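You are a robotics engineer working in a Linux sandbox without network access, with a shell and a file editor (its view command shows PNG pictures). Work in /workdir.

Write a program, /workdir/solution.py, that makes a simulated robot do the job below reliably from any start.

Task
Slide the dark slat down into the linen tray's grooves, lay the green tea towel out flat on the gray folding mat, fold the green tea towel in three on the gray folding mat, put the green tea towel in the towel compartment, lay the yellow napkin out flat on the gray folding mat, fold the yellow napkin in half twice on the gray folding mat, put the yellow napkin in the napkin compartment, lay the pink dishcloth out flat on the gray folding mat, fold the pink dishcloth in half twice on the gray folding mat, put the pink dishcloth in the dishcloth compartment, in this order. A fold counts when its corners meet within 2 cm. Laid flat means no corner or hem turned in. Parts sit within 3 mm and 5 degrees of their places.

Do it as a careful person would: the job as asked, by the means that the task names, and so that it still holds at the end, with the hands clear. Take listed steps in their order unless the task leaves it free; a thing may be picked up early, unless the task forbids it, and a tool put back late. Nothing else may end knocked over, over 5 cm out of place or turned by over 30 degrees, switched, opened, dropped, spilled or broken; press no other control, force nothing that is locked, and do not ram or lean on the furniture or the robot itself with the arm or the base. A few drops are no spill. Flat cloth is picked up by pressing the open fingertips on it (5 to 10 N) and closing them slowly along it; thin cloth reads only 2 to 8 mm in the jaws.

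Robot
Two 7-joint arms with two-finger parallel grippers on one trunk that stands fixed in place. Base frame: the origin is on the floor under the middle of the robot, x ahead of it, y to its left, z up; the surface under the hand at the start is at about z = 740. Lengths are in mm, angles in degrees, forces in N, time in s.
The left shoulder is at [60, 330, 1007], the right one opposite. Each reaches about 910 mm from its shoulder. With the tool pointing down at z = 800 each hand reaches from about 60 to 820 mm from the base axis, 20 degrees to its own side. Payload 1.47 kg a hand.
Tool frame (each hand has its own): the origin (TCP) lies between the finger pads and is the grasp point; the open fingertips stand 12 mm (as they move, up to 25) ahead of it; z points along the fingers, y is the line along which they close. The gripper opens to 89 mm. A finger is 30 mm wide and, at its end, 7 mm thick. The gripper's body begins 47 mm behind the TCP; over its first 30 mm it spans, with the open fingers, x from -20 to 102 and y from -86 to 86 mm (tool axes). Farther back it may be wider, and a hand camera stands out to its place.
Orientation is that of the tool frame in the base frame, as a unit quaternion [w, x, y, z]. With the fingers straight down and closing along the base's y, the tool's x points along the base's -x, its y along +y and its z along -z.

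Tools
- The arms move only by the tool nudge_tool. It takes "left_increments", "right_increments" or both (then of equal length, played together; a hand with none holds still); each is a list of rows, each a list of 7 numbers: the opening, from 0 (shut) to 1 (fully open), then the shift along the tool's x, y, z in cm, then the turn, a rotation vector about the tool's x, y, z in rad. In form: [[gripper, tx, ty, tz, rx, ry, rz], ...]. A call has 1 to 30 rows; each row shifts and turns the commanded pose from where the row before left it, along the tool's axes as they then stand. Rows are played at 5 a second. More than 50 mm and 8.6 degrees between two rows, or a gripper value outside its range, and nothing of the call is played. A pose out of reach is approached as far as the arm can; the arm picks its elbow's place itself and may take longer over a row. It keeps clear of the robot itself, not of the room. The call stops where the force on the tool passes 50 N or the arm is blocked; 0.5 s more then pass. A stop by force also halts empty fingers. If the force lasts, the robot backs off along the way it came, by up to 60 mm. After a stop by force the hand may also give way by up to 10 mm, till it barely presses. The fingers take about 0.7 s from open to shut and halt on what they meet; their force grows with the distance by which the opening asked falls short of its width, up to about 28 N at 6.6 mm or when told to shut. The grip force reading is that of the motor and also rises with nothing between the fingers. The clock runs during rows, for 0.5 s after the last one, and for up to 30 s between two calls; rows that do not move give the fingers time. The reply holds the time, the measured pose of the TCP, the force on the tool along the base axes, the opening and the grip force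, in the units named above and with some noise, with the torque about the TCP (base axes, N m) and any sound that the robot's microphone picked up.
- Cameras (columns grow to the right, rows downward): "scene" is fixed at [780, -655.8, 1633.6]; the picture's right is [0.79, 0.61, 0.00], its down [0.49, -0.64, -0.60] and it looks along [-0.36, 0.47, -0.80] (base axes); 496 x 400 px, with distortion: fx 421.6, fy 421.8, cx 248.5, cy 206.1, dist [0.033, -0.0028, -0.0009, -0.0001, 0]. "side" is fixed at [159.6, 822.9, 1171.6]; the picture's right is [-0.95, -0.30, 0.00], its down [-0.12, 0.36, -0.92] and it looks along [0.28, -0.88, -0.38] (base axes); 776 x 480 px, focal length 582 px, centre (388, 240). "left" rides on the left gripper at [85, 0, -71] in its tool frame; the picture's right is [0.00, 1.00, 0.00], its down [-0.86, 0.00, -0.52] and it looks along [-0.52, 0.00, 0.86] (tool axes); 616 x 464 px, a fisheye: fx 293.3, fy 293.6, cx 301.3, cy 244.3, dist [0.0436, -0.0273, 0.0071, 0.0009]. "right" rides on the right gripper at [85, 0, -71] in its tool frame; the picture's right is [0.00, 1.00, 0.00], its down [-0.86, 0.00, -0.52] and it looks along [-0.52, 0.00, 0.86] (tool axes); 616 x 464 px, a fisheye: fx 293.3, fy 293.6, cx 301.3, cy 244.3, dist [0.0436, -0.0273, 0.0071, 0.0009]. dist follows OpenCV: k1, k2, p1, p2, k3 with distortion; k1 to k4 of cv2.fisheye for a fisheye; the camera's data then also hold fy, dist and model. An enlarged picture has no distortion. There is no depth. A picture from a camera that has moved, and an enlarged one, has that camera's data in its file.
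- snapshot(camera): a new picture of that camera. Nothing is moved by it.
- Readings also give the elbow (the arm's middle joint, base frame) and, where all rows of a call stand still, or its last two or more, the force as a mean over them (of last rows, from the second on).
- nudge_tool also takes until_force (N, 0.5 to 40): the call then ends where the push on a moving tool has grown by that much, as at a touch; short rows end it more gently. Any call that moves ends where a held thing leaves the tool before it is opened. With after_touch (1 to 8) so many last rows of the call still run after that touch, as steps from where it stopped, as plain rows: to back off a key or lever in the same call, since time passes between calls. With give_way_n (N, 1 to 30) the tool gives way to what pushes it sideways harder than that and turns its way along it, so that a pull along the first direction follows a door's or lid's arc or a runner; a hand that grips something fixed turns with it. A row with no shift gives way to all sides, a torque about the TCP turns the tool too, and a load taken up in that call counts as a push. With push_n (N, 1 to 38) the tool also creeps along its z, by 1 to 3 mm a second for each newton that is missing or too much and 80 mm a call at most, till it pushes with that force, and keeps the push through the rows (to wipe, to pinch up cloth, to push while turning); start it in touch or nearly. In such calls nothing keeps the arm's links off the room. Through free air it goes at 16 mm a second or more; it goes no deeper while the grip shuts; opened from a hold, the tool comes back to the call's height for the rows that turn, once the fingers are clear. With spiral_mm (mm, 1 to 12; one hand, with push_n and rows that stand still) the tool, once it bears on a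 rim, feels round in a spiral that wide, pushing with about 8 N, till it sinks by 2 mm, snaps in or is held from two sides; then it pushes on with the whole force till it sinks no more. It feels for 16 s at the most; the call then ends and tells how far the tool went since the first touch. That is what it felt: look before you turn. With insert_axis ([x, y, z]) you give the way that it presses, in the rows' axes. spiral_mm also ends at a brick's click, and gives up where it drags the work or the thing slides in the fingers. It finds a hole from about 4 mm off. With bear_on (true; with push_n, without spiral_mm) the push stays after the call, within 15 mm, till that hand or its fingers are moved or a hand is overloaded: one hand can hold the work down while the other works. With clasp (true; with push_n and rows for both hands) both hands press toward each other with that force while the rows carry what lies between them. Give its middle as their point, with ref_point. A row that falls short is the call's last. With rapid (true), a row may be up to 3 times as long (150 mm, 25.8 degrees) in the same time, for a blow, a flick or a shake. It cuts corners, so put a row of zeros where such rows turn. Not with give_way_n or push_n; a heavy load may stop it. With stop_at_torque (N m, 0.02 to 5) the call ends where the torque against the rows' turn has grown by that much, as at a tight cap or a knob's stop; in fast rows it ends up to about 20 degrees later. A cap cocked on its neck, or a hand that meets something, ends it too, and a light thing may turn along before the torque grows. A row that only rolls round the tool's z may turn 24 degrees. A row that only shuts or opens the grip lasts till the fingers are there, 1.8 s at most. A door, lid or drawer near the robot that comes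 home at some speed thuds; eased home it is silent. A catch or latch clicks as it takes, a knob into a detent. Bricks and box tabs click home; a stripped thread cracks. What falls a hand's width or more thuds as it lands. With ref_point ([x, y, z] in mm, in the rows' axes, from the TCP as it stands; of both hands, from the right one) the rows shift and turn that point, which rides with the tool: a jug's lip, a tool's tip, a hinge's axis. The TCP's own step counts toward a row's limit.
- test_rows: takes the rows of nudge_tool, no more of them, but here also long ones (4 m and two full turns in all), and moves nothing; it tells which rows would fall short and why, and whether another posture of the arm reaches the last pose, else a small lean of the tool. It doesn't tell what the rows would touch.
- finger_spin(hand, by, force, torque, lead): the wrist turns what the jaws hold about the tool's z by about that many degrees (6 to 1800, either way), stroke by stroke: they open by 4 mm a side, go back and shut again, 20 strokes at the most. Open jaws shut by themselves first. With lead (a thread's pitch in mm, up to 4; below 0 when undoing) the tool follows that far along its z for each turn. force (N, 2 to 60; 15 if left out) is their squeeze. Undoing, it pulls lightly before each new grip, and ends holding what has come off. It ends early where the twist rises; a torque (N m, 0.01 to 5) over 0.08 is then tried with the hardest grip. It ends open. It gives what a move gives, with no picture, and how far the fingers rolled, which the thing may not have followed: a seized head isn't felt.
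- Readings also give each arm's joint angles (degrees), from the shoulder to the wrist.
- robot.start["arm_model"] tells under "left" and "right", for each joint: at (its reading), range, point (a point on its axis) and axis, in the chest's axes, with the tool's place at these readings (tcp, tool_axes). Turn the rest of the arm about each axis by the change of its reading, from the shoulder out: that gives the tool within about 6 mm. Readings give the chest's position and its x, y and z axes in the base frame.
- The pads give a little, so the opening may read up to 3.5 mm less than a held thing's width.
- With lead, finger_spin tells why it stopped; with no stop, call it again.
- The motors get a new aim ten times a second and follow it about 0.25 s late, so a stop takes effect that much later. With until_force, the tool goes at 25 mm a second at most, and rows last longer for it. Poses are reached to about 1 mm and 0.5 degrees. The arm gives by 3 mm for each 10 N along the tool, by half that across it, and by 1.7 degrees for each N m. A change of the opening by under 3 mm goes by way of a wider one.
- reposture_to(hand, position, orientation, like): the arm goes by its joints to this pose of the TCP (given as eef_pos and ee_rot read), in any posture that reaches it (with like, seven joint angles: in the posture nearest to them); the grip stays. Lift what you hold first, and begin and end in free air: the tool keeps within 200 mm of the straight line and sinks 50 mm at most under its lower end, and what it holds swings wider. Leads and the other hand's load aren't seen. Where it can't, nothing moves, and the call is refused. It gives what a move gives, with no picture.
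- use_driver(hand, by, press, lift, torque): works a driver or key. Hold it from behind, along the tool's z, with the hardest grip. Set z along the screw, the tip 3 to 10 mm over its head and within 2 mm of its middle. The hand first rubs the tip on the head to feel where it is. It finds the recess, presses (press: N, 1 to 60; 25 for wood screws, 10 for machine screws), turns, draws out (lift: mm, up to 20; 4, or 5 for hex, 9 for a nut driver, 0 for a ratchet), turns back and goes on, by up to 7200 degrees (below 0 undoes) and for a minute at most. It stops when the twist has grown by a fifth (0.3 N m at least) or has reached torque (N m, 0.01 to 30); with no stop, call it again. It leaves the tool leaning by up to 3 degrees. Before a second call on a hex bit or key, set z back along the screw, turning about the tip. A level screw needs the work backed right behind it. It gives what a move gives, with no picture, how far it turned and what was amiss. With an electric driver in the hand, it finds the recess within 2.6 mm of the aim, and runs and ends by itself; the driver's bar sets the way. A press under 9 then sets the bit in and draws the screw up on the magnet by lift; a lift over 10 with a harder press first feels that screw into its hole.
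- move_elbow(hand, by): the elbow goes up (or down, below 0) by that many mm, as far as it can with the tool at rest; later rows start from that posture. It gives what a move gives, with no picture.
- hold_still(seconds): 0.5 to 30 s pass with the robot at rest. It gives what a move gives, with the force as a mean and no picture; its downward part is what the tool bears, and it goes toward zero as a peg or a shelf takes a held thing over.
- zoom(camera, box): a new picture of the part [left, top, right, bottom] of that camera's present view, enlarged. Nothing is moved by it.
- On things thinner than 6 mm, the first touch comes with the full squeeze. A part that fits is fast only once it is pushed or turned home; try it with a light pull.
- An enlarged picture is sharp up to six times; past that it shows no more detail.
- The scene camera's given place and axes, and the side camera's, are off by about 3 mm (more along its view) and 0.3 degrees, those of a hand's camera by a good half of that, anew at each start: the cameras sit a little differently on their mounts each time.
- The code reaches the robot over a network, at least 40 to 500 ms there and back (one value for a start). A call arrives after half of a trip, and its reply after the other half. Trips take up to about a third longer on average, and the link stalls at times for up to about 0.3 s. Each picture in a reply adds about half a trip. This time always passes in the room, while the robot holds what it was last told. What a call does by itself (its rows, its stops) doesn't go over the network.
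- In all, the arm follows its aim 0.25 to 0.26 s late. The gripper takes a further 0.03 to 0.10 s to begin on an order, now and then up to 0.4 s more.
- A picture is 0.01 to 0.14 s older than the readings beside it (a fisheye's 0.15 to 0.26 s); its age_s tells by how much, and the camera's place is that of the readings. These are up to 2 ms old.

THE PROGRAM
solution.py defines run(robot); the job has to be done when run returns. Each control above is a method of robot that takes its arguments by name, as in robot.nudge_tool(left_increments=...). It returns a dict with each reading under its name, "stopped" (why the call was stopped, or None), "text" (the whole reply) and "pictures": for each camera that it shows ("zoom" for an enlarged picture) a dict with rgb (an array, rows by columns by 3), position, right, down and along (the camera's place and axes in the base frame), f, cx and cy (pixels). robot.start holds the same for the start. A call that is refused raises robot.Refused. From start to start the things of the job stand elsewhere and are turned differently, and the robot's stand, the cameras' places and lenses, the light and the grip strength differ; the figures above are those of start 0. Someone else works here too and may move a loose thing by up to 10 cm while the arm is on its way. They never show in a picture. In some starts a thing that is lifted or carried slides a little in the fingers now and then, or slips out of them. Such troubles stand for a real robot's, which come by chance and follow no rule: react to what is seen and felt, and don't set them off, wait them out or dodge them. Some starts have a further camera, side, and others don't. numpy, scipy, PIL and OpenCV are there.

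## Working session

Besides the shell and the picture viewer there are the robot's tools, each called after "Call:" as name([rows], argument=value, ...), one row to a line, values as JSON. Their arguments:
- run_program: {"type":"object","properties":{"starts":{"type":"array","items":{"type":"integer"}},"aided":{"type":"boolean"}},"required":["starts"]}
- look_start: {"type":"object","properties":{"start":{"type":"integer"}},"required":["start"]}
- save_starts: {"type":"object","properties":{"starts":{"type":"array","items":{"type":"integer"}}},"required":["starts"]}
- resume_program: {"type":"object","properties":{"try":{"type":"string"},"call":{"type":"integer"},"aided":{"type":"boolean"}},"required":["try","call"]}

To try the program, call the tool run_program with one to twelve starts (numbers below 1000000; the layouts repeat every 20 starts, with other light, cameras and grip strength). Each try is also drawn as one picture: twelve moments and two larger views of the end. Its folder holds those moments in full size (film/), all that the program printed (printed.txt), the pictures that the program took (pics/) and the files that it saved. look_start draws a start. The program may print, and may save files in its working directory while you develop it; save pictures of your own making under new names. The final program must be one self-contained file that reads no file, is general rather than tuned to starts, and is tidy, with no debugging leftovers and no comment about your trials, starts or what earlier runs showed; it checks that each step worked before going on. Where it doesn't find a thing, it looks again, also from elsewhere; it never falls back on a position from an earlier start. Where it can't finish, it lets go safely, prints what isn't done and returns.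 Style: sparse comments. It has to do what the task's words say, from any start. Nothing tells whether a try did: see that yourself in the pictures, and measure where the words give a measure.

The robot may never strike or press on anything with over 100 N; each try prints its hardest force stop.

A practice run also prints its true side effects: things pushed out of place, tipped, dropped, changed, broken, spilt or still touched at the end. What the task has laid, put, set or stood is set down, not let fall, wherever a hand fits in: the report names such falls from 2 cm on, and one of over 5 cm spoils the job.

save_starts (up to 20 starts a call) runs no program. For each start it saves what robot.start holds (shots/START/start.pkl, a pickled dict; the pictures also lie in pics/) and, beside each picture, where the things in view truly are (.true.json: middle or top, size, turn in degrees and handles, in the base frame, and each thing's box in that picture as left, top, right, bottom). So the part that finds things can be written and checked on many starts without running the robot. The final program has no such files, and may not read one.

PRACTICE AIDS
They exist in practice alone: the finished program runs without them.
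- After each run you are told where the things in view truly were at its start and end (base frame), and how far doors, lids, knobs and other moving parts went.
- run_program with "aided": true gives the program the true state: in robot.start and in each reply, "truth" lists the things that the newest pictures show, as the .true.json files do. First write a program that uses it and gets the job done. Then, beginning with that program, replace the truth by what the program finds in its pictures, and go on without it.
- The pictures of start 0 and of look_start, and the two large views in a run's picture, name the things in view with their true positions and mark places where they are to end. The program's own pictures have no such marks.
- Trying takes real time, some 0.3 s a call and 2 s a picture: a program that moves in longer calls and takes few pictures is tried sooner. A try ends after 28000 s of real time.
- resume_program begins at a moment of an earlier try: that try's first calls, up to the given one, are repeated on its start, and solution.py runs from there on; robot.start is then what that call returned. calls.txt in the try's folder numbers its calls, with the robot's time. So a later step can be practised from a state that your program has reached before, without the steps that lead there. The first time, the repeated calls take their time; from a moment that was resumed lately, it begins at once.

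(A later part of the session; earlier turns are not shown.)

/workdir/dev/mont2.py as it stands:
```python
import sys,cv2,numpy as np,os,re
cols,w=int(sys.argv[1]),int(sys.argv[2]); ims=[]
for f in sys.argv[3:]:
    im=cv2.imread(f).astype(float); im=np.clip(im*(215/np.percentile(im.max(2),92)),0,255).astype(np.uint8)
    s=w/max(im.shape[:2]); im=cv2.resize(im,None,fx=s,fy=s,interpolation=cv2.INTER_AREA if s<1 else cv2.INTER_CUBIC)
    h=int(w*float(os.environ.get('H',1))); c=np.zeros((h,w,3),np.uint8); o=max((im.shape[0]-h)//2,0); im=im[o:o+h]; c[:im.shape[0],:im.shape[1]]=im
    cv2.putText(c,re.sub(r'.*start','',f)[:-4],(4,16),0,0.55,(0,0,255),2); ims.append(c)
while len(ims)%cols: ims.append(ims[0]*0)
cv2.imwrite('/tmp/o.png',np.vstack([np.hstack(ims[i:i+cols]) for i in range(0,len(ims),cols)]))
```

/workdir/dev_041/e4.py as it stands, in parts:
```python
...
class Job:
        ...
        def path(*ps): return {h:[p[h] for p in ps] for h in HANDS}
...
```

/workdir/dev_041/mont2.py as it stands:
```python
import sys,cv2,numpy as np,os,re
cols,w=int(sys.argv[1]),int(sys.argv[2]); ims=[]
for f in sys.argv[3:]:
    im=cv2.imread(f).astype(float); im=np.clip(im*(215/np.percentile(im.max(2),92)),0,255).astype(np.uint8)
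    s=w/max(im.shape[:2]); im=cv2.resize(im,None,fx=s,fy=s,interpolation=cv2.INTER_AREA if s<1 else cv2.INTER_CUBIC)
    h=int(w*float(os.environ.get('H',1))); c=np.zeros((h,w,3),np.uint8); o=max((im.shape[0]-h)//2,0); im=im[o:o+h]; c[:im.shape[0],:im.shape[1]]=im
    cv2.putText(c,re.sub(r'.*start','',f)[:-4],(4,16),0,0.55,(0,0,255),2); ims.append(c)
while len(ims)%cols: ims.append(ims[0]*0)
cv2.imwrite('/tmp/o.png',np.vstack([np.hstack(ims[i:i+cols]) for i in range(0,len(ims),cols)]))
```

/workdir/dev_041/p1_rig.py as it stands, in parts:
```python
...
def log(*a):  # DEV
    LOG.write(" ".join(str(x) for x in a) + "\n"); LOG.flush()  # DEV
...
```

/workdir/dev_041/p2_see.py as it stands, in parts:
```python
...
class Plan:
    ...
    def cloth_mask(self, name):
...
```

```bash
cd /workdir && for d in runs/044_start*; do echo "== ${d##*start} $(grep ^VAR $d/log.txt)"; grep -h -E "^(EXCESS|STATE)" $d/log.txt | awk '$1=="EXCESS"{e=e" "$0; next} {if(e!="")print e, "->", $3; e=""}' | sed 's/EXCESS//g'; done; ls runs/044_start12
```

```text
== 11 VAR {'cloth': 'pink', 'hands': 2, 'on': 54, 'lean': 0.5}
  1 [5.  8.5 6.  3.3] -> 1
  2 [ 6.7 -8.8  3.4 10.8] -> 2
  3 [3.2 8.6 7.7 9.8] -> 3
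  4 [ 4.1 10.1  7.9  9.3] -> 4
  5 [-6.4  3.   0.7  8.8] -> 5
== 12 VAR {'cloth': 'pink', 'hands': 1, 'on': 36, 'lean': 0.5}
  1 [-1.   6.   1.   1.1] -> 1
  2 [7.3 6.4 0.6 7.8] -> 2
  3 [4.6 5.6 2.3 6.5] -> 3
  4 [5.  5.6 3.2 6.5] -> 4
  5 [-1.8  2.9  0.1  2.5] -> 5
  1 [7.1 5.6 3.8 4.2] -> 1
  2 [15.5  4.5  1.6  6. ] -> 2
  3 [12.5  2.2  6.   4.9] -> 3
== 13 VAR {'cloth': 'yellow', 'hands': 1, 'on': 36, 'lean': 1.8}
  1 [  7.4   3.8 -12.6  18.1] -> None
  1 [  2.8   4.1 -11.7 -10.7] -> 1
  2 [ 0.1  2.5 -9.8 -8.1] -> 2
  3 [  1.8   2.1 -10.   -7.8] -> 3
  4 [ 2.   2.5 -8.8 -7.2] -> 4
  5 [  9.5  -4.4 -10.2  -6.5] -> 5
== 15 VAR {'cloth': 'yellow', 'hands': 2, 'on': 54, 'lean': 1.8}
  1 [  7.4   0.7 -15.8   8.1] -> 1
  2 [ 6.3 -6.3  4.8 -1.3] -> 2
  3 [-0.7  2.1  5.1 -0.7] -> 3
  4 [-0.   2.4  5.6 -0.5] -> 4
  5 [-5.4  9.1  0.6  3.4] -> None
== 2 VAR {'cloth': 'yellow', 'hands': 2, 'on': 36, 'lean': 0.5}
  1 [12.1  0.9  9.7  2.2] -> None
  1 [ 4.9 -1.5  0.7  2.4] -> 1
  2 [17.2  0.3 -2.5  5.5] -> 2
  3 [10.7  0.1  0.8  2.8] -> 3
  4 [10.9 -0.1 -0.2  2.8] -> 4
  5 [12.  14.9 -2.4  1.3] -> None
  1 [ 3.5 13.6 -1.2 20.8] -> None
== 3 VAR {'cloth': 'yellow', 'hands': 1, 'on': 54, 'lean': 0.5}
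  1 [ 6.9  5.5 11.4  3.7] -> None
  1 [3.9 4.2 5.  3. ] -> 1
  2 [13.5 -7.3  8.   5. ] -> 2
  3 [11.9  2.  13.1  2.8] -> 3
  4 [11.1  5.  12.3  3.3] -> 4
  5 [1.4 9.  3.2 8.3] -> 5
== 35 VAR {'cloth': 'pink', 'hands': 1, 'on': 54, 'lean': 0.5}
  1 [-1.3  4.2  1.6  2.3] -> 1
  2 [6.4 5.  7.1 6.3] -> 2
  3 [7.2 5.  9.8 7. ] -> 3
  4 [7.2 7.4 9.6 7.2] -> 4
  5 [-3.5  0.   1.   3.9] -> 5
  1 [ 5.4 -1.6 -1.4  7.6] -> 1
  1 [ 3.3 -1.1 -1.6  9.2] -> None
== 38 VAR {'cloth': 'pink', 'hands': 1, 'on': 54, 'lean': 1.8}
== 4 VAR {'cloth': 'pink', 'hands': 2, 'on': 36, 'lean': 1.8}
  1 [ 4.7 -1.9  4.2  4.2] -> 1
  2 [17.1  1.7  4.4  6.8] -> 2
  3 [11.9  2.   7.8  4.1] -> 3
  4 [11.   2.2  7.5  4.5] -> 4
  5 [-4.6 11.   1.   8.6] -> 5
== 45 VAR {'cloth': 'pink', 'hands': 2, 'on': 54, 'lean': 1.8}
  1 [ 5.6  8.5 -4.2 -3.6] -> 1
  2 [16.4  1.7  0.8  9.4] -> 2
  3 [20.2 -0.4  3.2  8.4] -> 3
  4 [20.   1.4  3.3  8.7] -> 4
  5 [ 74.7   4.6 -29.8  32.2] -> None
== 46 VAR {'cloth': 'yellow', 'hands': 2, 'on': 54, 'lean': 0.5}
  1 [ 6.5 -2.8  5.5  3.3] -> 1
  1 [-12.5 -15.5   5.9   2.4] -> 1
  2 [  0.6 -12.9  15.3   2.5] -> 2
  3 [12.9 11.4 11.8  6.2] -> 3
  4 [12.1 13.3 11.7  6.5] -> 4
  5 [ 5.8 23.   5.8  8.8] -> None
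  1 [ 4.1  2.  -2.5 14.2] -> None
== 8 VAR {'cloth': 'yellow', 'hands': 1, 'on': 54, 'lean': 1.8}
  1 [16.2  3.3  2.4  0.5] -> None
calls.txt
film
film.png
log.txt
near07_fold.jpg
near08_fold.jpg
near09_fold.jpg
near10_fold.jpg
near12_end.jpg
near16_fold.jpg
near17_fold.jpg
near18_fold.jpg
pics
printed.txt
solution.py
top00.jpg
top01.jpg
top02.jpg
top03.jpg
top04.jpg
top05.jpg
top06.jpg
top07.jpg
top08.jpg
top09.jpg
top10.jpg
top11.jpg
top12.jpg
top13.jpg
top14.jpg
top15.jpg
top16.jpg
top17.jpg
```

```bash
cd /workdir/runs && ls 044_start{12,13,3,35,11,4}/near* | tr '\n' ' '; python3 ../dev/mont2.py 4 440 044_start12/near10_fold.jpg 044_start12/near12_end.jpg $(ls 044_start13/near*fold.jpg | tail -1) 044_start13/near*end.jpg $(ls 044_start3/near*fold.jpg | tail -1) 044_start3/near*end.jpg 044_start35/near07_fold.jpg 044_start35/near*end.jpg
```

```text
044_start11/near05_fold.jpg 044_start11/near06_fold.jpg 044_start11/near07_fold.jpg 044_start11/near08_fold.jpg 044_start11/near10_end.jpg 044_start12/near07_fold.jpg 044_start12/near08_fold.jpg 044_start12/near09_fold.jpg 044_start12/near10_fold.jpg 044_start12/near12_end.jpg 044_start12/near16_fold.jpg 044_start12/near17_fold.jpg 044_start12/near18_fold.jpg 044_start13/near04_fold.jpg 044_start13/near07_fold.jpg 044_start13/near08_fold.jpg 044_start13/near09_fold.jpg 044_start13/near10_fold.jpg 044_start13/near12_end.jpg 044_start3/near05_fold.jpg 044_start3/near09_fold.jpg 044_start3/near10_fold.jpg 044_start3/near11_fold.jpg 044_start3/near12_fold.jpg 044_start3/near14_end.jpg 044_start35/near04_fold.jpg 044_start35/near05_fold.jpg 044_start35/near06_fold.jpg 044_start35/near07_fold.jpg 044_start35/near09_end.jpg 044_start35/near14_fold.jpg 044_start35/near15_fold.jpg 044_start4/near06_fold.jpg 044_start4/near07_fold.jpg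 044_start4/near08_fold.jpg 044_start4/near09_fold.jpg 044_start4/near11_end.jpg 
```

View /tmp/o.png

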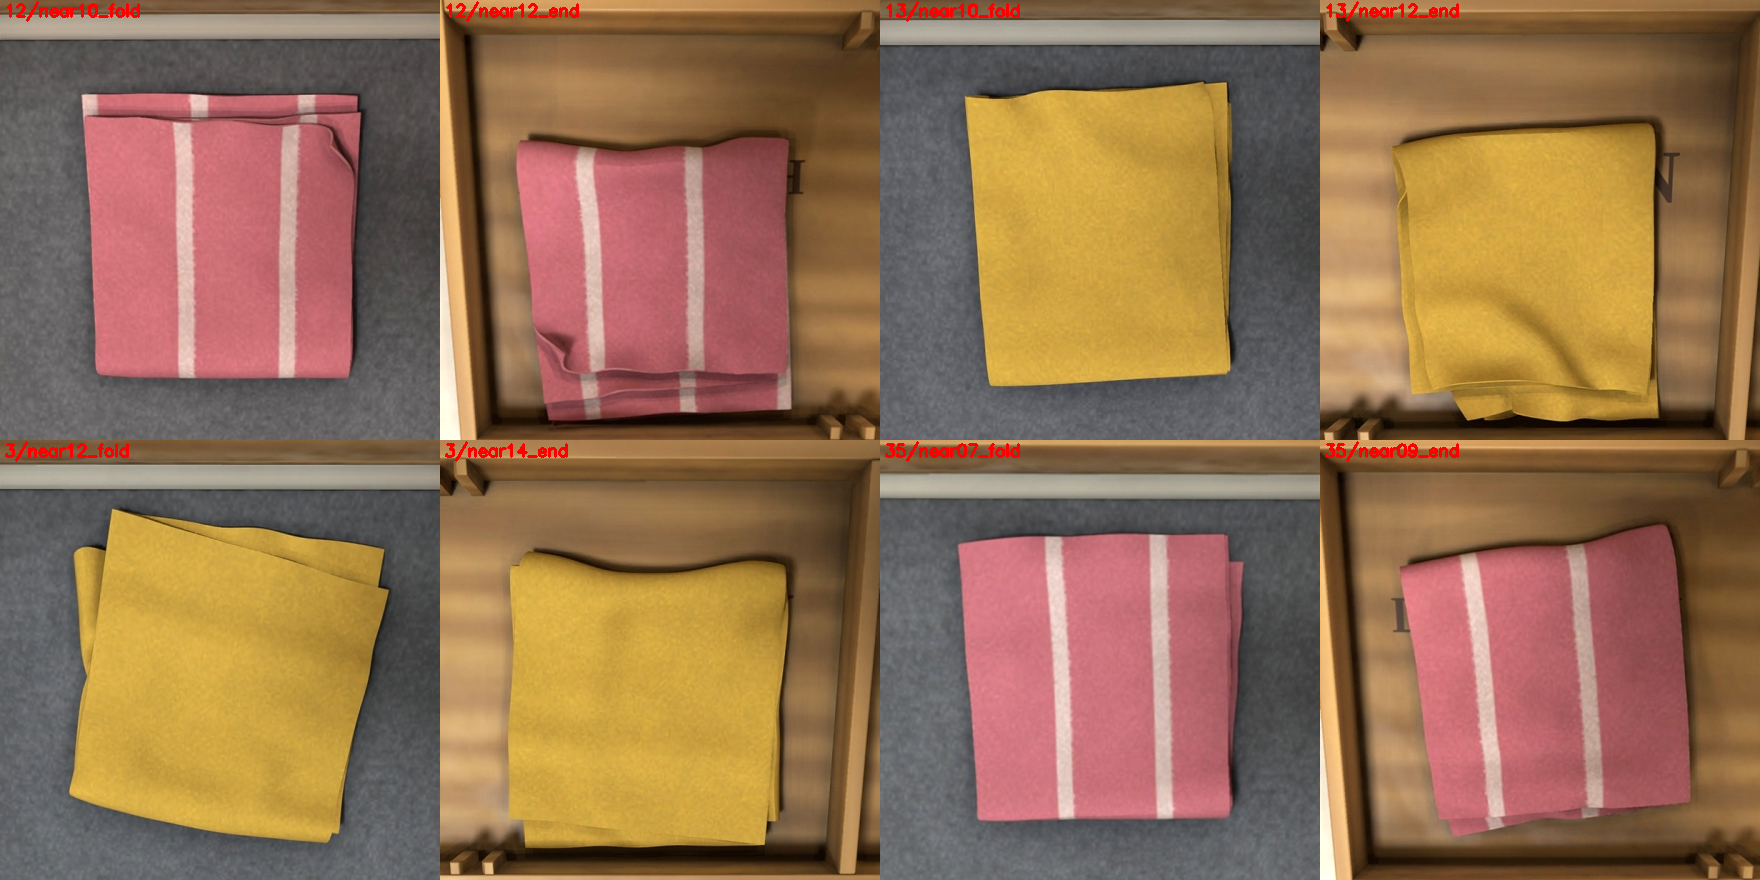

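```bash
cd /workdir && for r in 044 041 040; do for d in runs/${r}_start*; do echo "== $r ${d##*start}"; grep -h -E "^(LOOK|SAVE|STATE)" $d/log.txt | awk '$1=="LOOK"{a=$4; match($0,/misfit [0-9.]+ \[[^]]*\]/); m=substr($0,RSTART+7,RLENGTH-7); next} $1=="STATE"{printf " | %d %s%s", a/1000, (a>58000&&$2!="green"||a>100000)?m:"", $3=="None"?"":" S"$3; next} {printf " %s", $3=="wipe"?"WIPE":($3=="drag"?"drag":($5=="hem"?"h"$4:($5=="diag"?"d":"")))} END{print ""}' | sed 's/\. / /g; s/\.\]/]/g; s/  */ /g'; done; done
```

```text
== 044 11
 | 17 drag | 23 h180 | 24 drag | 51 h0 | 63 9.1 [5 1 9 9] S0 | 33 S1 | 16 S2 | 17 S3 | 17 S4 | 16 S5 | 19 drag | 40 h180 | 67 20.4 [ 3 20 2 7] WIPE | 68 21.9 [ 3 22 0 6] WIPE | 68 20.1 [ 3 20 0 7] h0 | 69 7.0 [4 7 3 4] S0
== 044 12
 | 17 drag | 24 d | 27 drag | 31 h0 | 63 9.5 [4 3 9 7] h180 | 63 16.6 [ 3 3 17 3] WIPE | 64 9.4 [3 4 2 9] S0 | 33 S1 | 17 S2 | 17 S3 | 17 S4 | 16 S5 | 18 drag | 32 d | 51 h180 | 68 7.1 [0 7 3 3] S0 | 35 S1 | 18 S2 | 18 S3
== 044 13
 | 18 drag | 36 d | 33 h180 | 68 6.8 [7 3 5 6] S0 | 35 h0 | 66 7.4 [7 5 6 4] h180 | 70 6.7 [2 5 5 7] S0 | 32 S1 | 16 S2 | 16 S3 | 16 S4 | 16 S5 | 17 drag | 28 h0 | 50 h180 | 55 h0 | 55 h180 | 60 28.9 [ 1 2 29 5]
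== 044 15
 | 18 drag | 44 h0 | 46 h179 | 64 10.8 [ 1 4 11 4] h0 | 68 6.3 [6 4 2 3] h179 | 68 4.4 [2 4 4 4] S0 | 33 S1 | 17 S2 | 17 S3 | 17 S4 | 17 drag | 29 h179 | 55 h0 | 63 9.9 [1 4 3 4]
== 044 2
 | 18 drag | 33 h180 | 69 7.5 [3 2 4 7] S0 | 37 h0 | 71 6.2 [6 1 3 4] S0 | 36 S1 | 19 S2 | 18 S3 | 18 S4 | 19 drag | 32 h180 | 47 h0 | 69 9.5 [5 0 4 5] S0 | 37 d | 57 h180 | 67 9.9 [10 5 7 4] h0 | 70 5.1 [5 3 3 2] S0
== 044 3
 | 19 drag | 50 h180 | 49 h0 | 64 15.4 [8 7 3 4] h180 | 64 13.2 [ 1 13 5 5] S0 | 35 h0 | 66 8.0 [7 1 6 8] h180 | 64 7.0 [2 5 4 2] h0 | 66 4.9 [2 3 1 5] S0 | 35 S1 | 17 S2 | 18 S3 | 18 S4 | 18 S5 | 18 
== 044 35
 | 17 drag | 35 d | 44 h180 | 64 8.9 [2 5 9 6] S0 | 33 S1 | 17 S2 | 18 S3 | 18 S4 | 16 S5 | 19 drag | 43 h180 | 64 17.1 [ 4 17 6 10] h0 | 68 10.2 [ 5 10 4 3] h0 | 69 8.0 [8 3 5 2] S0 | 36 S1 | 36 
== 044 38
 | 17 drag | 27 h180 | 30 h0 | 33 d | 36 h0 | 36 d | 29 drag | 26 d | 36 d | 32 h180 | 28 drag | 20 drag | 27 d | 18 drag | 23 d | 26 
== 044 4
 | 17 drag | 29 h0 | 47 h180 | 63 31.8 [ 4 32 3 2] h0 | 63 27.9 [28 4 0 6] WIPE | 65 4.2 [4 4 4 0] S0 | 33 S1 | 18 S2 | 18 S3 | 18 S4 | 17 S5 | 18 drag | 46 h180 | 59 29.8 [3 9 3 7] h0 | 61 13.2 [ 8 13 3 5] h180 | 64 8.8 [1 9 1 1] h0 | 66 14.0 [ 3 14 7 6] h180 | 64 12.9 [ 1 13 1 2]
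== 044 45
 | 17 drag | 29 h0 | 27 d | 30 drag | 33 h179 | 41 h0 | 54 h179 | 59 10.0 [ 5 9 10 2] h0 | 62 7.1 [6 5 7 7] S0 | 31 S1 | 17 S2 | 17 S3 | 17 S4 | 18 drag | 31 d | 38 
== 044 46
 | 18 drag | 38 h180 | 69 6.6 [1 3 7 4] S0 | 36 S1 | 33 S1 | 17 S2 | 19 S3 | 20 S4 | 20 drag | 23 d | 52 h180 | 68 16.9 [ 1 17 10 9] WIPE | 70 15.5 [ 1 15 8 8] WIPE | 69 15.7 [ 2 16 8 8] h0 | 68 8.5 [8 7 2 1] S0 | 36 h0 | 68 11.0 [ 6 11 2 5] WIPE | 69 10.0 [ 6 10 4 4]
== 044 8
 | 19 drag | 41 h0 | 68 7.9 [8 2 3 4] h179 | 70 4.6 [4 5 4 1] S0 | 36 h0 | 37 h179 | 27 drag | 26 h0 | 30 h179 | 36 d | 34 d | 28 drag | 25 d | 27 d | 41 
== 041 12
 | 17 drag | 26 d | 27 drag | 41 d | 26 h180 | 27 drag | 27 d | 32 h180 | 34 d | 40 h180 | 62 11.3 [ 2 5 11 3] WIPE | 63 4.2 [2 4 4 2] S0 | 33 S1 | 15 drag | 27 h180 | 59 10.8 [ 5 11 8 11] h0 | 61 13.2 [13 9 9 7] h0 | 62 12.8 [12 10 13 1]
== 041 13
 | 18 drag | 38 h0 | 47 h180 | 65 16.9 [17 2 3 9] h0 | 69 16.4 [ 9 4 16 4] WIPE | 70 16.3 [ 8 4 16 3] WIPE | 70 17.3 [ 9 4 17 2] h180 | 69 13.7 [ 4 2 14 4] WIPE | 70 11.5 [ 4 1 12 3] WIPE | 70 12.0 [ 4 1 12 4] h0 | 68 11.4 [4 9 2 1] h180 | 69 5.0 [5 3 4 2] S0 | 37 d | 38 h180 | 67 6.2 [5 2 5 6] S0 | 37 h0 | 69 6.6 [6 3 5 7] WIPE | 70 6.0 [6 2 5 2] S0 | 35 h0 | 37 h180 | 32 
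== 041 15
 | 18 drag | 37 d | 39 h179 | 67 6.0 [5 6 5 1] S0 | 35 h0 | 67 16.2 [6 1 7 8] h179 | 70 5.7 [2 2 4 6] S0 | 36 S1 | 34 h0 | 34 h179 | 66 8.6 [6 7 8 9] h0 | 70 5.4 [4 3 3 5] S0 | 36 S1 | 37 h0 | 34 h179 | 68 6.3 [3 4 5 3] S0
== 041 17
 | 21 drag | 42 d | 57 h180 | 106 23.2 [ 8 7 23 1] h0 | 111 12.3 [ 9 2 12 8] WIPE | 112 11.6 [ 8 2 12 8] WIPE | 112 11.3 [ 8 2 11 7] h180 | 110 16.1 [ 2 16 5 15] WIPE | 111 15.3 [ 4 15 4 14] WIPE | 112 13.0 [ 7 13 4 13] WIPE | 113 11.7 [ 6 12 3 5] h0 | 113 9.0 [9 1 8 4] WIPE | 113 9.1 [9 1 6 4] WIPE | 113 9.0 [9 1 5 3] h180 | 110 19.2 [ 3 19 5 8] WIPE | 112 14.6 [ 6 15 4 9] WIPE | 112 14.3 [ 6 14 4 9] h0 | 112 9.4 [9 2 8 4] S0 | 40 S1 | 37 S2 | 19 drag | 44 
== 041 19
 | 19 drag | 36 d | 47 h180 | 66 29.8 [30 1 12 1] WIPE | 66 26.8 [27 1 12 1] WIPE | 66 27.5 [27 1 12 1] h0 | 69 11.9 [12 1 10 1] WIPE | 69 9.9 [ 2 2 10 0] WIPE | 69 8.9 [1 2 9 1] WIPE | 69 9.4 [1 2 9 1] h180 | 69 11.6 [ 3 1 12 2] WIPE | 70 10.9 [ 2 1 11 3] WIPE | 69 10.9 [ 3 1 11 2] h0 | 69 11.6 [ 3 12 4 0] WIPE | 70 10.4 [ 3 10 5 1] WIPE | 69 10.5 [ 2 11 4 1] h0 | 69 10.1 [10 4 4 2] WIPE | 70 9.8 [10 4 5 1] WIPE | 70 7.9 [4 5 1 8] h0 | 67 13.0 [ 2 11 8 3] h0 | 68 9.8 [10 4 5 1] S0 | 35 S1 | 17 drag | 23 
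== 041 3
 | 20 drag | 40 h180 | 46 h180 | 79 d | 55 drag | 49 h0 | 64 h180 | 86 h0 | 105 10.6 [ 5 11 3 3] h180 | 104 12.5 [11 12 9 3] h0 | 106 7.7 [8 6 7 5] h180 | 103 12.0 [12 10 10 0] h0 | 106 7.7 [4 8 7 6] h180 | 108 6.2 [6 6 5 2] S0 | 38 S1 | 36 S2 | 19 
== 041 39
 | 20 drag | 45 d | 46 h180 | 73 d | 55 d | 54 drag | 55 d | 69 h180 | 106 13.1 [13 7 6 8] WIPE | 106 14.0 [14 6 6 8] WIPE | 107 7.3 [1 5 6 7] h0 | 109 8.9 [5 6 9 1] WIPE | 109 7.6 [4 7 8 1] WIPE | 109 7.2 [5 6 7 1] S0 | 41 drag | 37 d | 36 drag | 45 d | 57 h180 | 72 
== 041 4
 | 17 drag | 32 h0 | 46 h180 | 60 9.9 [10 7 7 7] h0 | 62 11.2 [ 7 11 8 1] h0 | 64 9.3 [9 5 5 3] S0 | 33 S1 | 17 S2 | 16 S3 | 16 S4 | 18 drag | 35 h0 | 46 h180 | 65 19.3 [ 1 5 7 14] h0 | 67 12.3 [4 5 2 7] h0 | 69 8.7 [9 2 3 6] S0 | 36 d | 34 
== 041 45
 | 17 drag | 27 h0 | 26 h180 | 32 h180 | 22 h180 | 25 drag | 42 h180 | 53 h0 | 63 6.6 [4 5 2 4] S0 | 32 S1 | 17 drag | 18 drag | 16 drag | 28 h180 | 28 h0 | 32 d | 25 
== 041 46
 | 18 drag | 32 d | 29 h180 | 24 drag | 22 d | 37 d | 41 d | 32 h180 | 41 drag | 29 d | 26 h180 | 55 h0 | 60 21.9 [21 5 22 6] h180 | 60 13.9 [14 6 1 2] h0 | 68 7.9 [5 4 8 4] S0 | 33 S1 | 18 drag | 19 
== 041 5
 | 19 drag | 37 h0 | 62 10.4 [7 3 1 2] h179 | 69 5.1 [1 3 5 4] S0 | 36 d | 41 h179 | 66 5.8 [1 6 5 4] h0 | 67 4.8 [3 1 5 4] S0 | 35 S1 | 17 S2 | 18 drag | 30 h179 | 31 h0 | 29 h0 | 25 drag | 19 h179 | 30 
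== 041 8
 | 21 drag | 39 d | 48 h179 | 53 d | 56 d | 66 d | 66 h179 | 61 drag | 41 d | 59 h179 | 108 10.6 [ 1 11 9 5] h0 | 111 10.3 [ 6 5 10 6] WIPE | 111 6.9 [6 4 5 7] S0 | 40 drag | 38 d | 35 
== 040 11
 | 17 drag | 28 d | 27 d | 27 drag | 32 d | 30 h180 | 21 drag | 27 h180 | 47 
== 040 12
 | 17 drag | 27 h180 | 29 h0 | 52 h180 | 56 h0 | 59 18.5 [ 7 19 1 5] h180 | 55 h0 | 61 12.4 [12 5 4 2] h0 | 60 10.5 [ 4 10 7 4] h0 | 64 8.9 [4 5 2 9] WIPE | 64 5.6 [6 3 5 1] S0 | 33 S1 | 17 
== 040 13
 | 18 drag | 14 drag | 20 drag | 31 d | 34 h179 | 68 8.5 [5 5 9 1] S0 | 32 S1 | 14 drag | 23 h0 | 25 h179 | 35 d | 29 
== 040 14
 | 17 drag | 29 d | 22 drag | 27 d | 36 h180 | 52 h0 | 62 25.8 [ 6 26 3 1] WIPE | 64 4.7 [5 3 1 1] S0 | 34 S1 | 17 drag | 20 drag | 25 h0 | 42 
== 040 15
 | 18 drag | 39 h0 | 43 h180 | 53 h0 | 69 7.1 [4 3 4 5] S0 | 38 h0 | 37 h180 | 45 h0 | 65 14.2 [6 8 9 4] h180 | 68 8.1 [4 2 8 6] h0 | 68 7.9 [3 0 1 8]
== 040 17
 | 18 drag | 37 h0 | 71 6.4 [3 2 3 6] S0 | 36 h0 | 34 h180 | 70 5.9 [3 1 5 5] h0 | 70 6.3 [3 6 3 1] S0 | 34 S1 | 15 drag | 33 h180 | 37 h0 | 52 
== 040 19
 | 19 drag | 37 d | 32 h179 | 31 drag | 28 h179 | 39 h179 | 68 11.3 [ 2 2 11 6] WIPE | 69 9.8 [ 3 2 10 6] | 69 11.1 [ 2 2 11 5] WIPE | 69 10.6 [ 2 2 11 6] h0 | 68 12.3 [ 4 12 2 1] WIPE | 69 3.4 [3 3 1 1] S0 | 35 S1 | 14 
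== 040 2
 | 18 drag | 44 h180 | 69 3.5 [3 3 3 2] S0 | 35 S1 | 14 drag | 28 d | 51 h180 | 62 32.1 [32 29 8 1] h0 | 68 5.8 [6 6 5 4] h0 | 68 10.7 [ 7 6 4 11] WIPE | 70 13.7 [ 7 4 4 14] | 69 14.4 [ 7 4 4 14] WIPE | 70 14.1 [ 7 4 4 14]
== 040 3
 | 19 drag | 50 h0 | 67 14.6 [ 6 15 5 7] WIPE | 67 15.3 [ 5 15 5 6] | 67 16.5 [ 5 17 5 6] WIPE | 68 16.3 [ 5 16 6 6] h180 | 67 11.0 [ 3 11 5 2] WIPE | 68 4.5 [2 4 3 2] S0 | 35 S1 | 14 drag | 20 h0 | 43 h180 | 66 5.6 [4 1 6 3] S0
== 040 39
 | 18 drag | 30 h0 | 61 12.5 [7 5 8 4] h180 | 68 7.4 [3 3 7 4] S0 | 36 h0 | 31 h180 | 60 4.9 [2 3 0 1] h0 | 62 8.0 [3 8 2 5] h180 | 66 16.6 [17 6 4 4] WIPE | 66 14.1 [14 9 4 2] | 66 16.6 [17 9 3 1] WIPE | 66 14.4 [ 2 14 7 4] h0 | 65 14.0 [ 4 14 2 2] WIPE | 66 14.5 [14 3 2 3]
== 040 45
 | 17 drag | 27 d | 30 h180 | 35 h180 | 63 11.1 [ 0 11 3 3] h0 | 64 9.4 [9 5 4 4] S0 | 34 h0 | 29 h180 | 30 drag | 31 h0 | 36 
== 040 8
 | 19 drag | 45 h179 | 64 13.4 [ 7 9 10 3] h0 | 66 7.0 [4 5 6 3] h179 | 70 4.1 [3 3 3 4] S0 | 34 S1 | 29 h0 | 67 3.9 [4 3 4 3] h179 | 68 6.0 [4 2 5 6] S0 | 34 S1
```

```bash
cd /workdir && for d in runs/041_start{17,3,39,8}; do echo "== $d"; grep -h -E "^(EXCESS|STATE green [0-2]|SAVE.*crease)" -B1 $d/log.txt | grep -E "^(LOOK|EXCESS|STATE|SAVE)" | cut -c1-150; ls $d/near*; done; cd runs; python3 ../dev/mont2.py 4 440 $(ls 041_start{17,3,39,8}/near*)
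```

```text
== runs/041_start17
STATE green 0 335
SAVE 17 crease
EXCESS 1 [7.9 3.6 9.2 8.7]
STATE green 1 354
EXCESS 2 [ 2.  -0.1  4.6 -1.9]
STATE green 2 380
runs/041_start17/near18_fold.jpg
runs/041_start17/near20_end.jpg
== runs/041_start3
STATE green 0 366
SAVE 13 crease
EXCESS 1 [11.7  5.4  8.9 -2.8]
STATE green 1 386
EXCESS 2 [10.8 -6.8 -2.  -1.6]
STATE green 2 412
runs/041_start3/near14_fold.jpg
runs/041_start3/near16_end.jpg
== runs/041_start39
STATE green 0 274
SAVE 13 crease
EXCESS 1 [ 3.9  7.6 16.2 16.6]
runs/041_start39/near14_fold.jpg
== runs/041_start8
STATE green 0 332
SAVE 12 crease
EXCESS 1 [20.2 11.6  7.6  1. ]
runs/041_start8/near13_fold.jpg
```

View /tmp/o.png

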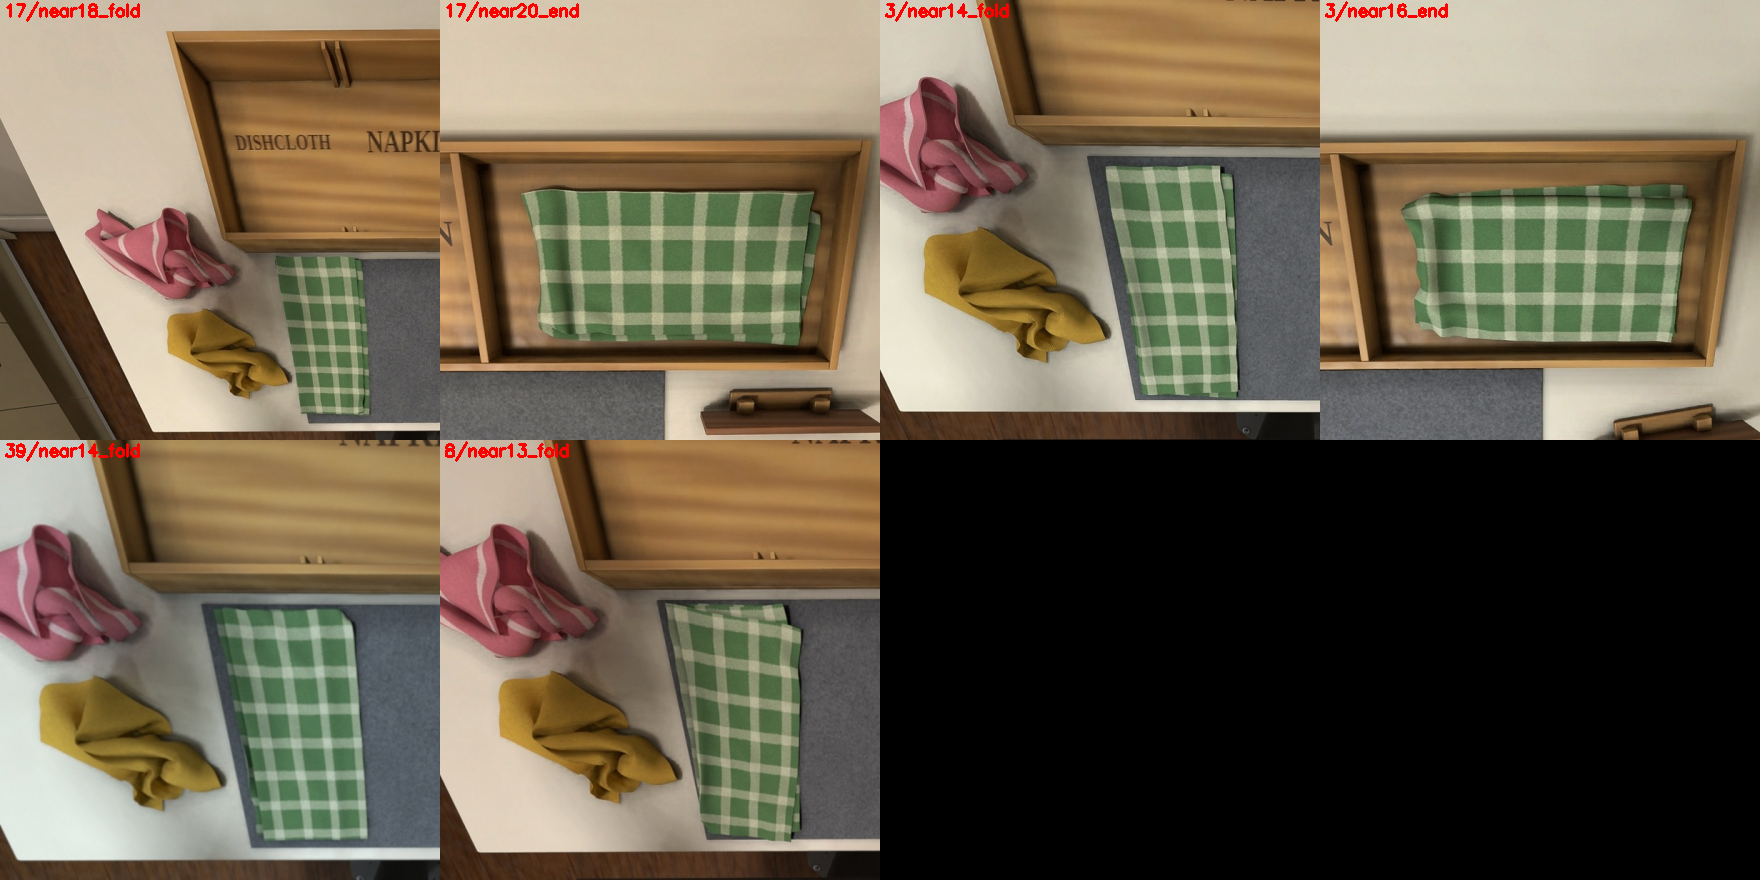

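```bash
cd /workdir && for d in runs/041_start{17,3,39,8} runs/028_start* runs/035_start*; do grep -h -E "^(LOOK green|SAVE)" $d/log.txt | grep -B1 -A1 "crease" | cut -c1-150 | grep -A2 "^LOOK green" | grep -v "^--" | sed "s|^|${d##*/} |"; done | head -60; grep -A16 "SAVE 13 crease" runs/041_start39/log.txt | cut -c1-250
```

```text
041_start17 LOOK green area 112031.0 True [273. 417. 265. 413.] misfit 9.4 [9. 2. 8. 4.] [408. -31.] yaw -2
041_start17 SAVE 17 crease
041_start17 LOOK green area 40751.0 True [277. 147. 273. 147.] misfit 6.7 [5. 7. 1. 0.] [413. 111.] yaw -2
041_start3 LOOK green area 108107.0 True [265. 407. 261. 411.] misfit 6.2 [6. 6. 5. 2.] [400. -45.] yaw 0
041_start3 SAVE 13 crease
041_start3 LOOK green area 38280.0 True [275. 145. 269. 134.] misfit 9.6 [ 2. 10.  3.  1.] [401.  92.] yaw -4
041_start39 LOOK green area 109385.0 True [410. 266. 411. 264.] misfit 7.2 [5. 6. 7. 1.] [406. -39.] yaw 0
041_start39 SAVE 13 crease
041_start39 LOOK green area 41861.0 True [269. 153. 272. 154.] misfit 9.2 [5. 9. 1. 7.] [405.  88.] yaw -0
041_start8 LOOK green area 111586.0 True [414. 269. 417. 266.] misfit 6.9 [6. 4. 5. 7.] [408. -39.] yaw -0
041_start8 SAVE 12 crease
041_start8 LOOK green area 40372.0 True [288. 146. 279. 139.] misfit 17.0 [12. 17.  3.  8.] [400.  98.] yaw -6
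028_start13 LOOK green area 110348.0 True [266. 421. 266. 406.] misfit 8.9 [6. 5. 9. 6.] [398. -37.] yaw -3
028_start13 SAVE 12 crease
028_start13 LOOK green area 40603.0 True [277. 148. 273. 146.] misfit 7.2 [4. 7. 1. 3.] [404. 103.] yaw -3
028_start15 LOOK green area 109612.0 True [269. 416. 259. 411.] misfit 5.9 [5. 1. 5. 6.] [409. -41.] yaw 0
028_start15 SAVE 16 crease
028_start15 LOOK green area 39597.0 True [272. 143. 270. 147.] misfit 8.9 [5. 4. 9. 2.] [409.  92.] yaw 1
028_start19 LOOK green area 108951.0 True [266. 407. 265. 411.] misfit 7.7 [5. 8. 5. 3.] [395. -46.] yaw -0
028_start19 SAVE 5 crease
028_start19 LOOK green area 39589.0 True [272. 144. 269. 147.] misfit 5.6 [6. 4. 1. 3.] [396.  88.] yaw -0
028_start19 LOOK green area 109774.0 True [413. 265. 411. 266.] misfit 6.9 [7. 6. 2. 7.] [406. -44.] yaw 1
028_start19 SAVE 14 crease
028_start19 LOOK green area 39072.0 True [142. 274. 145. 265.] misfit 5.7 [2. 4. 6. 2.] [405.  87.] yaw 1
028_start40 LOOK green area 111175.0 True [414. 270. 412. 267.] misfit 6.4 [4. 6. 5. 6.] [404. -45.] yaw -0
028_start40 SAVE 8 crease
028_start40 LOOK green area 39496.0 True [140. 277. 146. 270.] misfit 4.2 [1. 4. 4. 1.] [405.  91.] yaw -1
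028_start5 LOOK green area 107675.0 True [261. 412. 264. 406.] misfit 8.0 [7. 7. 2. 8.] [408. -45.] yaw -3
028_start5 SAVE 9 crease
028_start5 LOOK green area 41616.0 True [286. 143. 267. 159.] misfit 21.2 [21. 12.  1.  2.] [412.  82.] yaw 2
028_start7 LOOK green area 112368.0 True [271. 416. 268. 413.] misfit 5.4 [5. 2. 1. 2.] [403. -42.] yaw -1
028_start7 SAVE 13 crease
028_start7 LOOK green area 40421.0 True [275. 145. 276. 146.] misfit 7.1 [4. 7. 5. 2.] [404.  94.] yaw -0
035_start1 LOOK green area 112254.0 True [270. 416. 267. 416.] misfit 6.0 [3. 5. 6. 1.] [408. -33.] yaw -1
035_start1 SAVE 11 crease
035_start1 LOOK green area 40535.0 True [139. 280. 150. 275.] misfit 9.6 [ 1.  3. 10.  1.] [411. 105.] yaw -0
035_start15 LOOK green area 110166.0 True [268. 414. 264. 407.] misfit 8.7 [1. 4. 9. 3.] [404. -46.] yaw -2
035_start15 SAVE 12 crease
035_start15 LOOK green area 39034.0 True [273. 136. 273. 146.] misfit 5.4 [2. 1. 1. 1.] [407.  88.] yaw 1
SAVE 13 crease
  276.5 n7 l [294, -108, 834, 180, 0, 1, 44] err [1.0, -2.6, 0.4, 0.1] F [0.1, 0.4, 0.1] w 43.7 q [32, 17, 32, 117, -12, 50, 71] | r [519, -107, 834, -180, 0, 1, 44] err [-1.4, -4.8, -0.9, -0.4] F [-1.1, 0.4, -0.2] w 44.1 q [37, 15, -13, 118, 6, 47, 
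  278.4 n7 l [294, -108, 743, 180, 0, 1, 44] err [1.0, -1.7, 0.6, 0.1] F [0.3, 0.5, 3.8] w 43.7 q [36, 27, 27, 120, -20, 38, 77] | r [519, -107, 743, -180, 0, 1, 44] err [-2.2, -3.5, 1.1, -0.4] F [-0.3, -0.6, 2.1] w 44.1 q [38, 25, -12, 120, 12, 35, 
PRESS [('left', np.float64(3.8)), ('right', np.float64(2.1))]
  281.0 n10 l [294, -85, 751, 180, 0, 1, 0] err [1.1, -0.2, -1.1, 0.1] F [0.2, 0.3, 0.0] w 2.9 q [33, 23, 27, 125, -19, 37, 74] | r [519, -84, 751, -180, 0, 1, 0] err [-2.4, -3.0, -0.3, -0.0] F [-0.2, 0.1, 0.4] w 2.3 q [39, 26, -12, 118, 11, 37, 19] 
PINCH [('left', 2.9), ('right', 2.3)]
  283.1 n7 l [293, 37, 860, 180, 0, 0, 0] err [1.1, 0.1, -1.3, 0.1] F [-0.1, 0.0, 0.7] w 2.9 q [22, -12, 29, 144, 8, 48, 45] | r [518, 38, 860, -180, 0, 0, 0] err [-2.5, -3.6, -1.3, -0.1] F [-0.1, 0.0, 0.8] w 2.3 q [47, 26, -10, 96, 6, 58, 35] 
  285.5 n9 l [292, 138, 751, 180, -3, 3, 0] err [0.5, -1.5, 0.1, -0.0] F [-0.2, 0.2, 0.3] w 2.9 q [17, -5, 24, 159, 4, 29, 37] | r [517, 140, 751, -180, 0, 0, 0] err [-2.0, -3.0, -1.6, -0.1] F [-0.5, 0.1, 1.0] w 2.3 q [52, 49, -9, 78, 8, 54, 41] 
  287.6 n7 l [292, 174, 832, 180, -3, 3, 24] err [-0.7, -0.8, -0.9, 0.1] F [0.1, -0.7, 0.2] w 24.1 q [17, -26, 18, 160, 10, 49, 27] | r [517, 176, 832, -180, 0, 0, 24] err [-3.0, -2.3, -0.5, -0.1] F [0.9, 0.6, -0.3] w 23.6 q [53, 49, -9, 63, 7, 68, 4
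  289.5 n7 r [330, -68, 1040, -180, 12, 0, 89] err [-4.8, -3.0, 1.7, 0.1] F [0.2, 1.0, -0.7] w 88.5 q [62, -29, -9, 130, -14, 72, 57] | l [400, 290, 980, 180, 0, 0, 24] err [1.2, -0.1, 0.6, 0.2] F [0.2, -0.2, 0.3] w 24.1 q [6, -26, 0, 135, 0, 71, 7] 
LOOK green area 41861.0 True [269. 153. 272. 154.] misfit 9.2 [5. 9. 1. 7.] [405.  88.] yaw -0
TRAY [ 3.7 -1.9] 0.1 0.97
EXCESS 1 [ 3.9  7.6 16.2 16.6]
STATE green None 290
SAVE 14 drag
  292.5 n5 r [400, -370, 980, -180, 0, 0, 89] err [-2.6, -0.3, 0.9, -0.1] F [0.2, 0.0, -0.4] w 88.5 q [48, -39, -43, 135, -26, 78, 18] 
  294.4 n4 l [292, 144, 837, 218, -9, -7, 36] err [2.6, -0.1, -0.3, -0.1] F [0.5, 0.7, -0.1] w 36.5 q [12, -21, 19, 155, 22, 52, 52] 
```

```bash
cd /workdir && cat > /tmp/hem2.py <<'E'
import sys,os,glob,re,cv2,numpy as np
from scipy import ndimage
os.chdir('/tmp/mk') if os.path.isdir('/tmp/mk') else None
g={}; exec(''.join(open(f).read() for f in sorted(glob.glob('/workdir/dev/p[12]_*.py'))),g)
out=[]
for d in sorted(glob.glob('/workdir/runs/%s_start*'%sys.argv[1])):
    name=None; st=None
    for l in open(d+'/log.txt'):
        if l.startswith('STATE'): _,name,st,_=l.split()
        if l.startswith('EXCESS'): ex=l.split()[1]
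        if l.startswith('SAVE') and (st in sys.argv[2].split(',')):
            k=int(l.split()[1]); im=cv2.imread(d+'/top%02d.jpg'%k)
            p=g['Plan'].__new__(g['Plan']); p.rgb=im[:,:,::-1].astype(np.float32); p.res=1.; p.origin=np.zeros(2); p.seen=np.ones(im.shape[:2],bool); p.seen[:60]=0
            level=np.log(cv2.GaussianBlur(p.rgb,(0,0),.8)+4); p.red,p.blue=level[...,0]-level[...,1],level[...,2]-level[...,1]; p.light=np.exp(level[...,1])-4
            m=p.cloth_mask(name)
            lv=np.log(cv2.GaussianBlur(p.rgb[...,0],(0,0),0.6)+4)
            v=cv2.morphologyEx(lv,cv2.MORPH_BLACKHAT,cv2.getStructuringElement(cv2.MORPH_ELLIPSE,(7,7)))
            dd=ndimage.distance_transform_edt(m)
            mark=(im[...,2]>200)&(im[...,1]<70)&(im[...,0]<70); ok=~ndimage.binary_dilation(mark,iterations=8)
            vis=np.clip(p.rgb*(200/np.percentile(p.rgb.max(2)[m],92)),0,255).astype(np.uint8)[:,:,::-1].copy()
            v=v*ok
            vis[(v>0.06)&(dd>3)]=(255,255,0); vis[(v>0.1)&(dd>3)]=(255,0,0); vis[np.abs(dd-19)<0.5]=(0,255,0)
            c=[int(x) for x in ndimage.center_of_mass(m)]; vis=np.pad(vis,((90,90),(90,90),(0,0)))[c[0]:c[0]+180,c[1]:c[1]+180][::-1,::-1]
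            vis=cv2.resize(vis,(216,216),interpolation=cv2.INTER_CUBIC)
            cv2.putText(vis,"%s s%s %d %d"%(d.split('start')[1],st,((v>0.06)&(dd>19)).sum(),((v>0.1)&(dd>19)).sum()),(4,14),0,0.5,(255,255,255),2); out.append(vis)
while len(out)%8: out.append(out[0]*0)
cv2.imwrite('/tmp/o.png',np.vstack([np.hstack(out[i:i+8]) for i in range(0,len(out),8)]))
E
python3 /tmp/hem2.py 044 2,4,5
```

```text
(no output)
```

View /tmp/o.png

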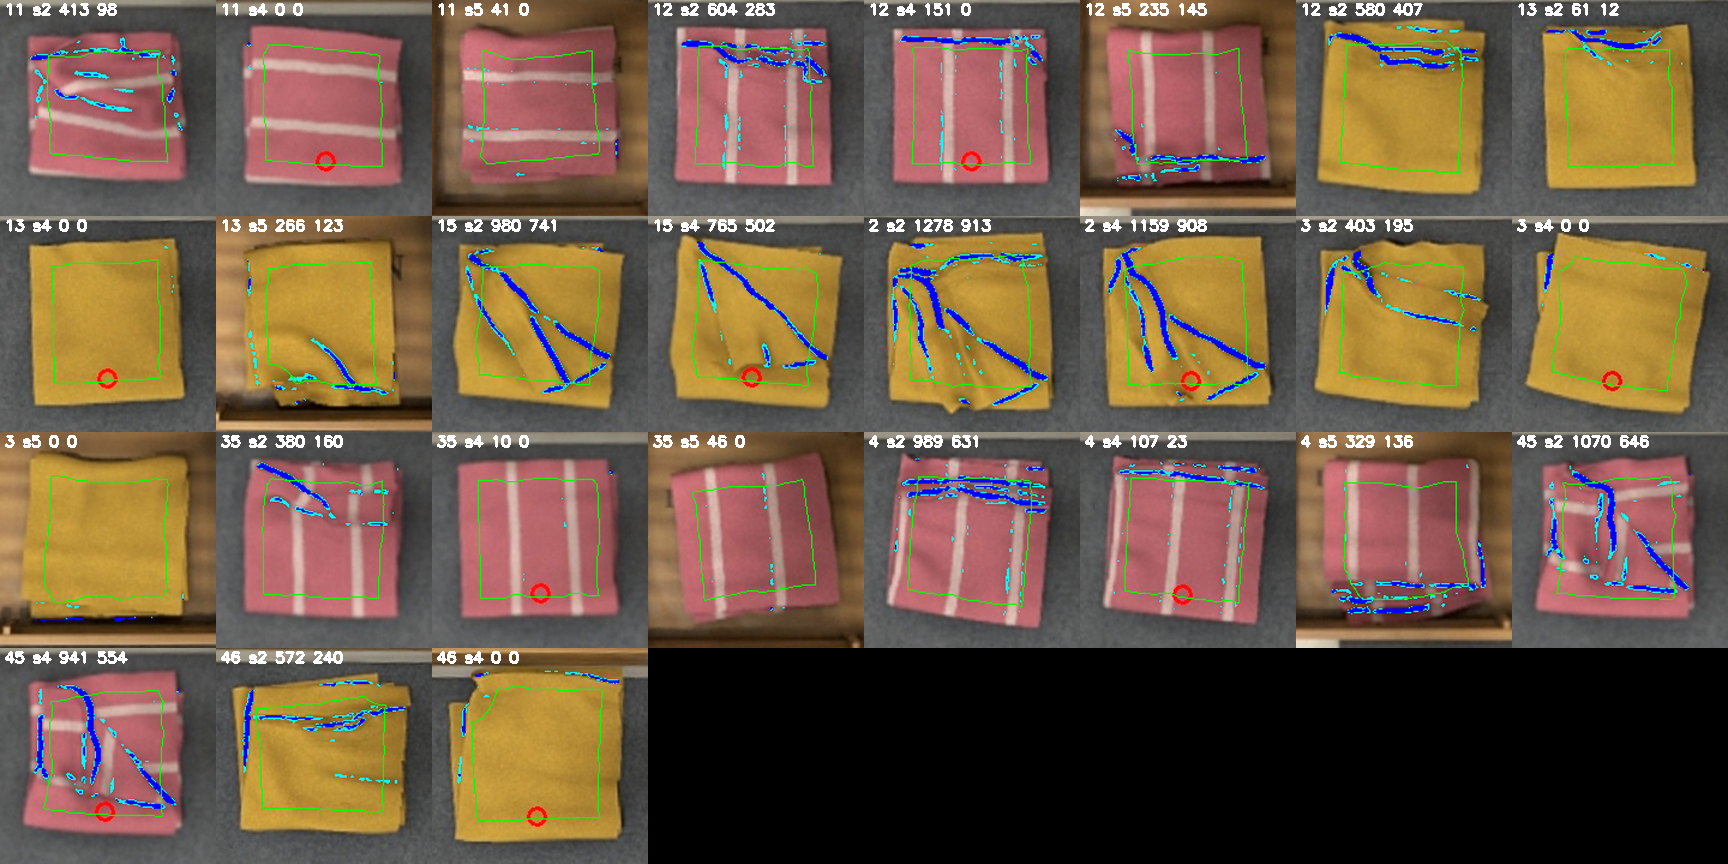

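```bash
cd /workdir && sed -e 's/((90,90),(90,90),(0,0)))\[c\[0\]:c\[0\]+180,c\[1\]:c\[1\]+180\]/((160,160),(160,160),(0,0)))[c[0]:c[0]+320,c[1]:c[1]+320]/' -e "s/for d in sorted(glob.glob('\/workdir\/runs\/%s_start\*'%sys.argv\[1\])):/for d in sum((sorted(glob.glob('\/workdir\/runs\/%s_start*'%r)) for r in sys.argv[1].split(',')),[]):/" -e "s/and (st in sys.argv\[2\].split(','))/and (st == '1' or name=='green' and st=='2')/" /tmp/hem2.py > /tmp/hem3.py && python3 /tmp/hem3.py 044,041,035,028 1 && python3 -c "
import cv2; print(cv2.imread('/tmp/o.png').shape)"
```

```text
(1512, 1728, 3)
```

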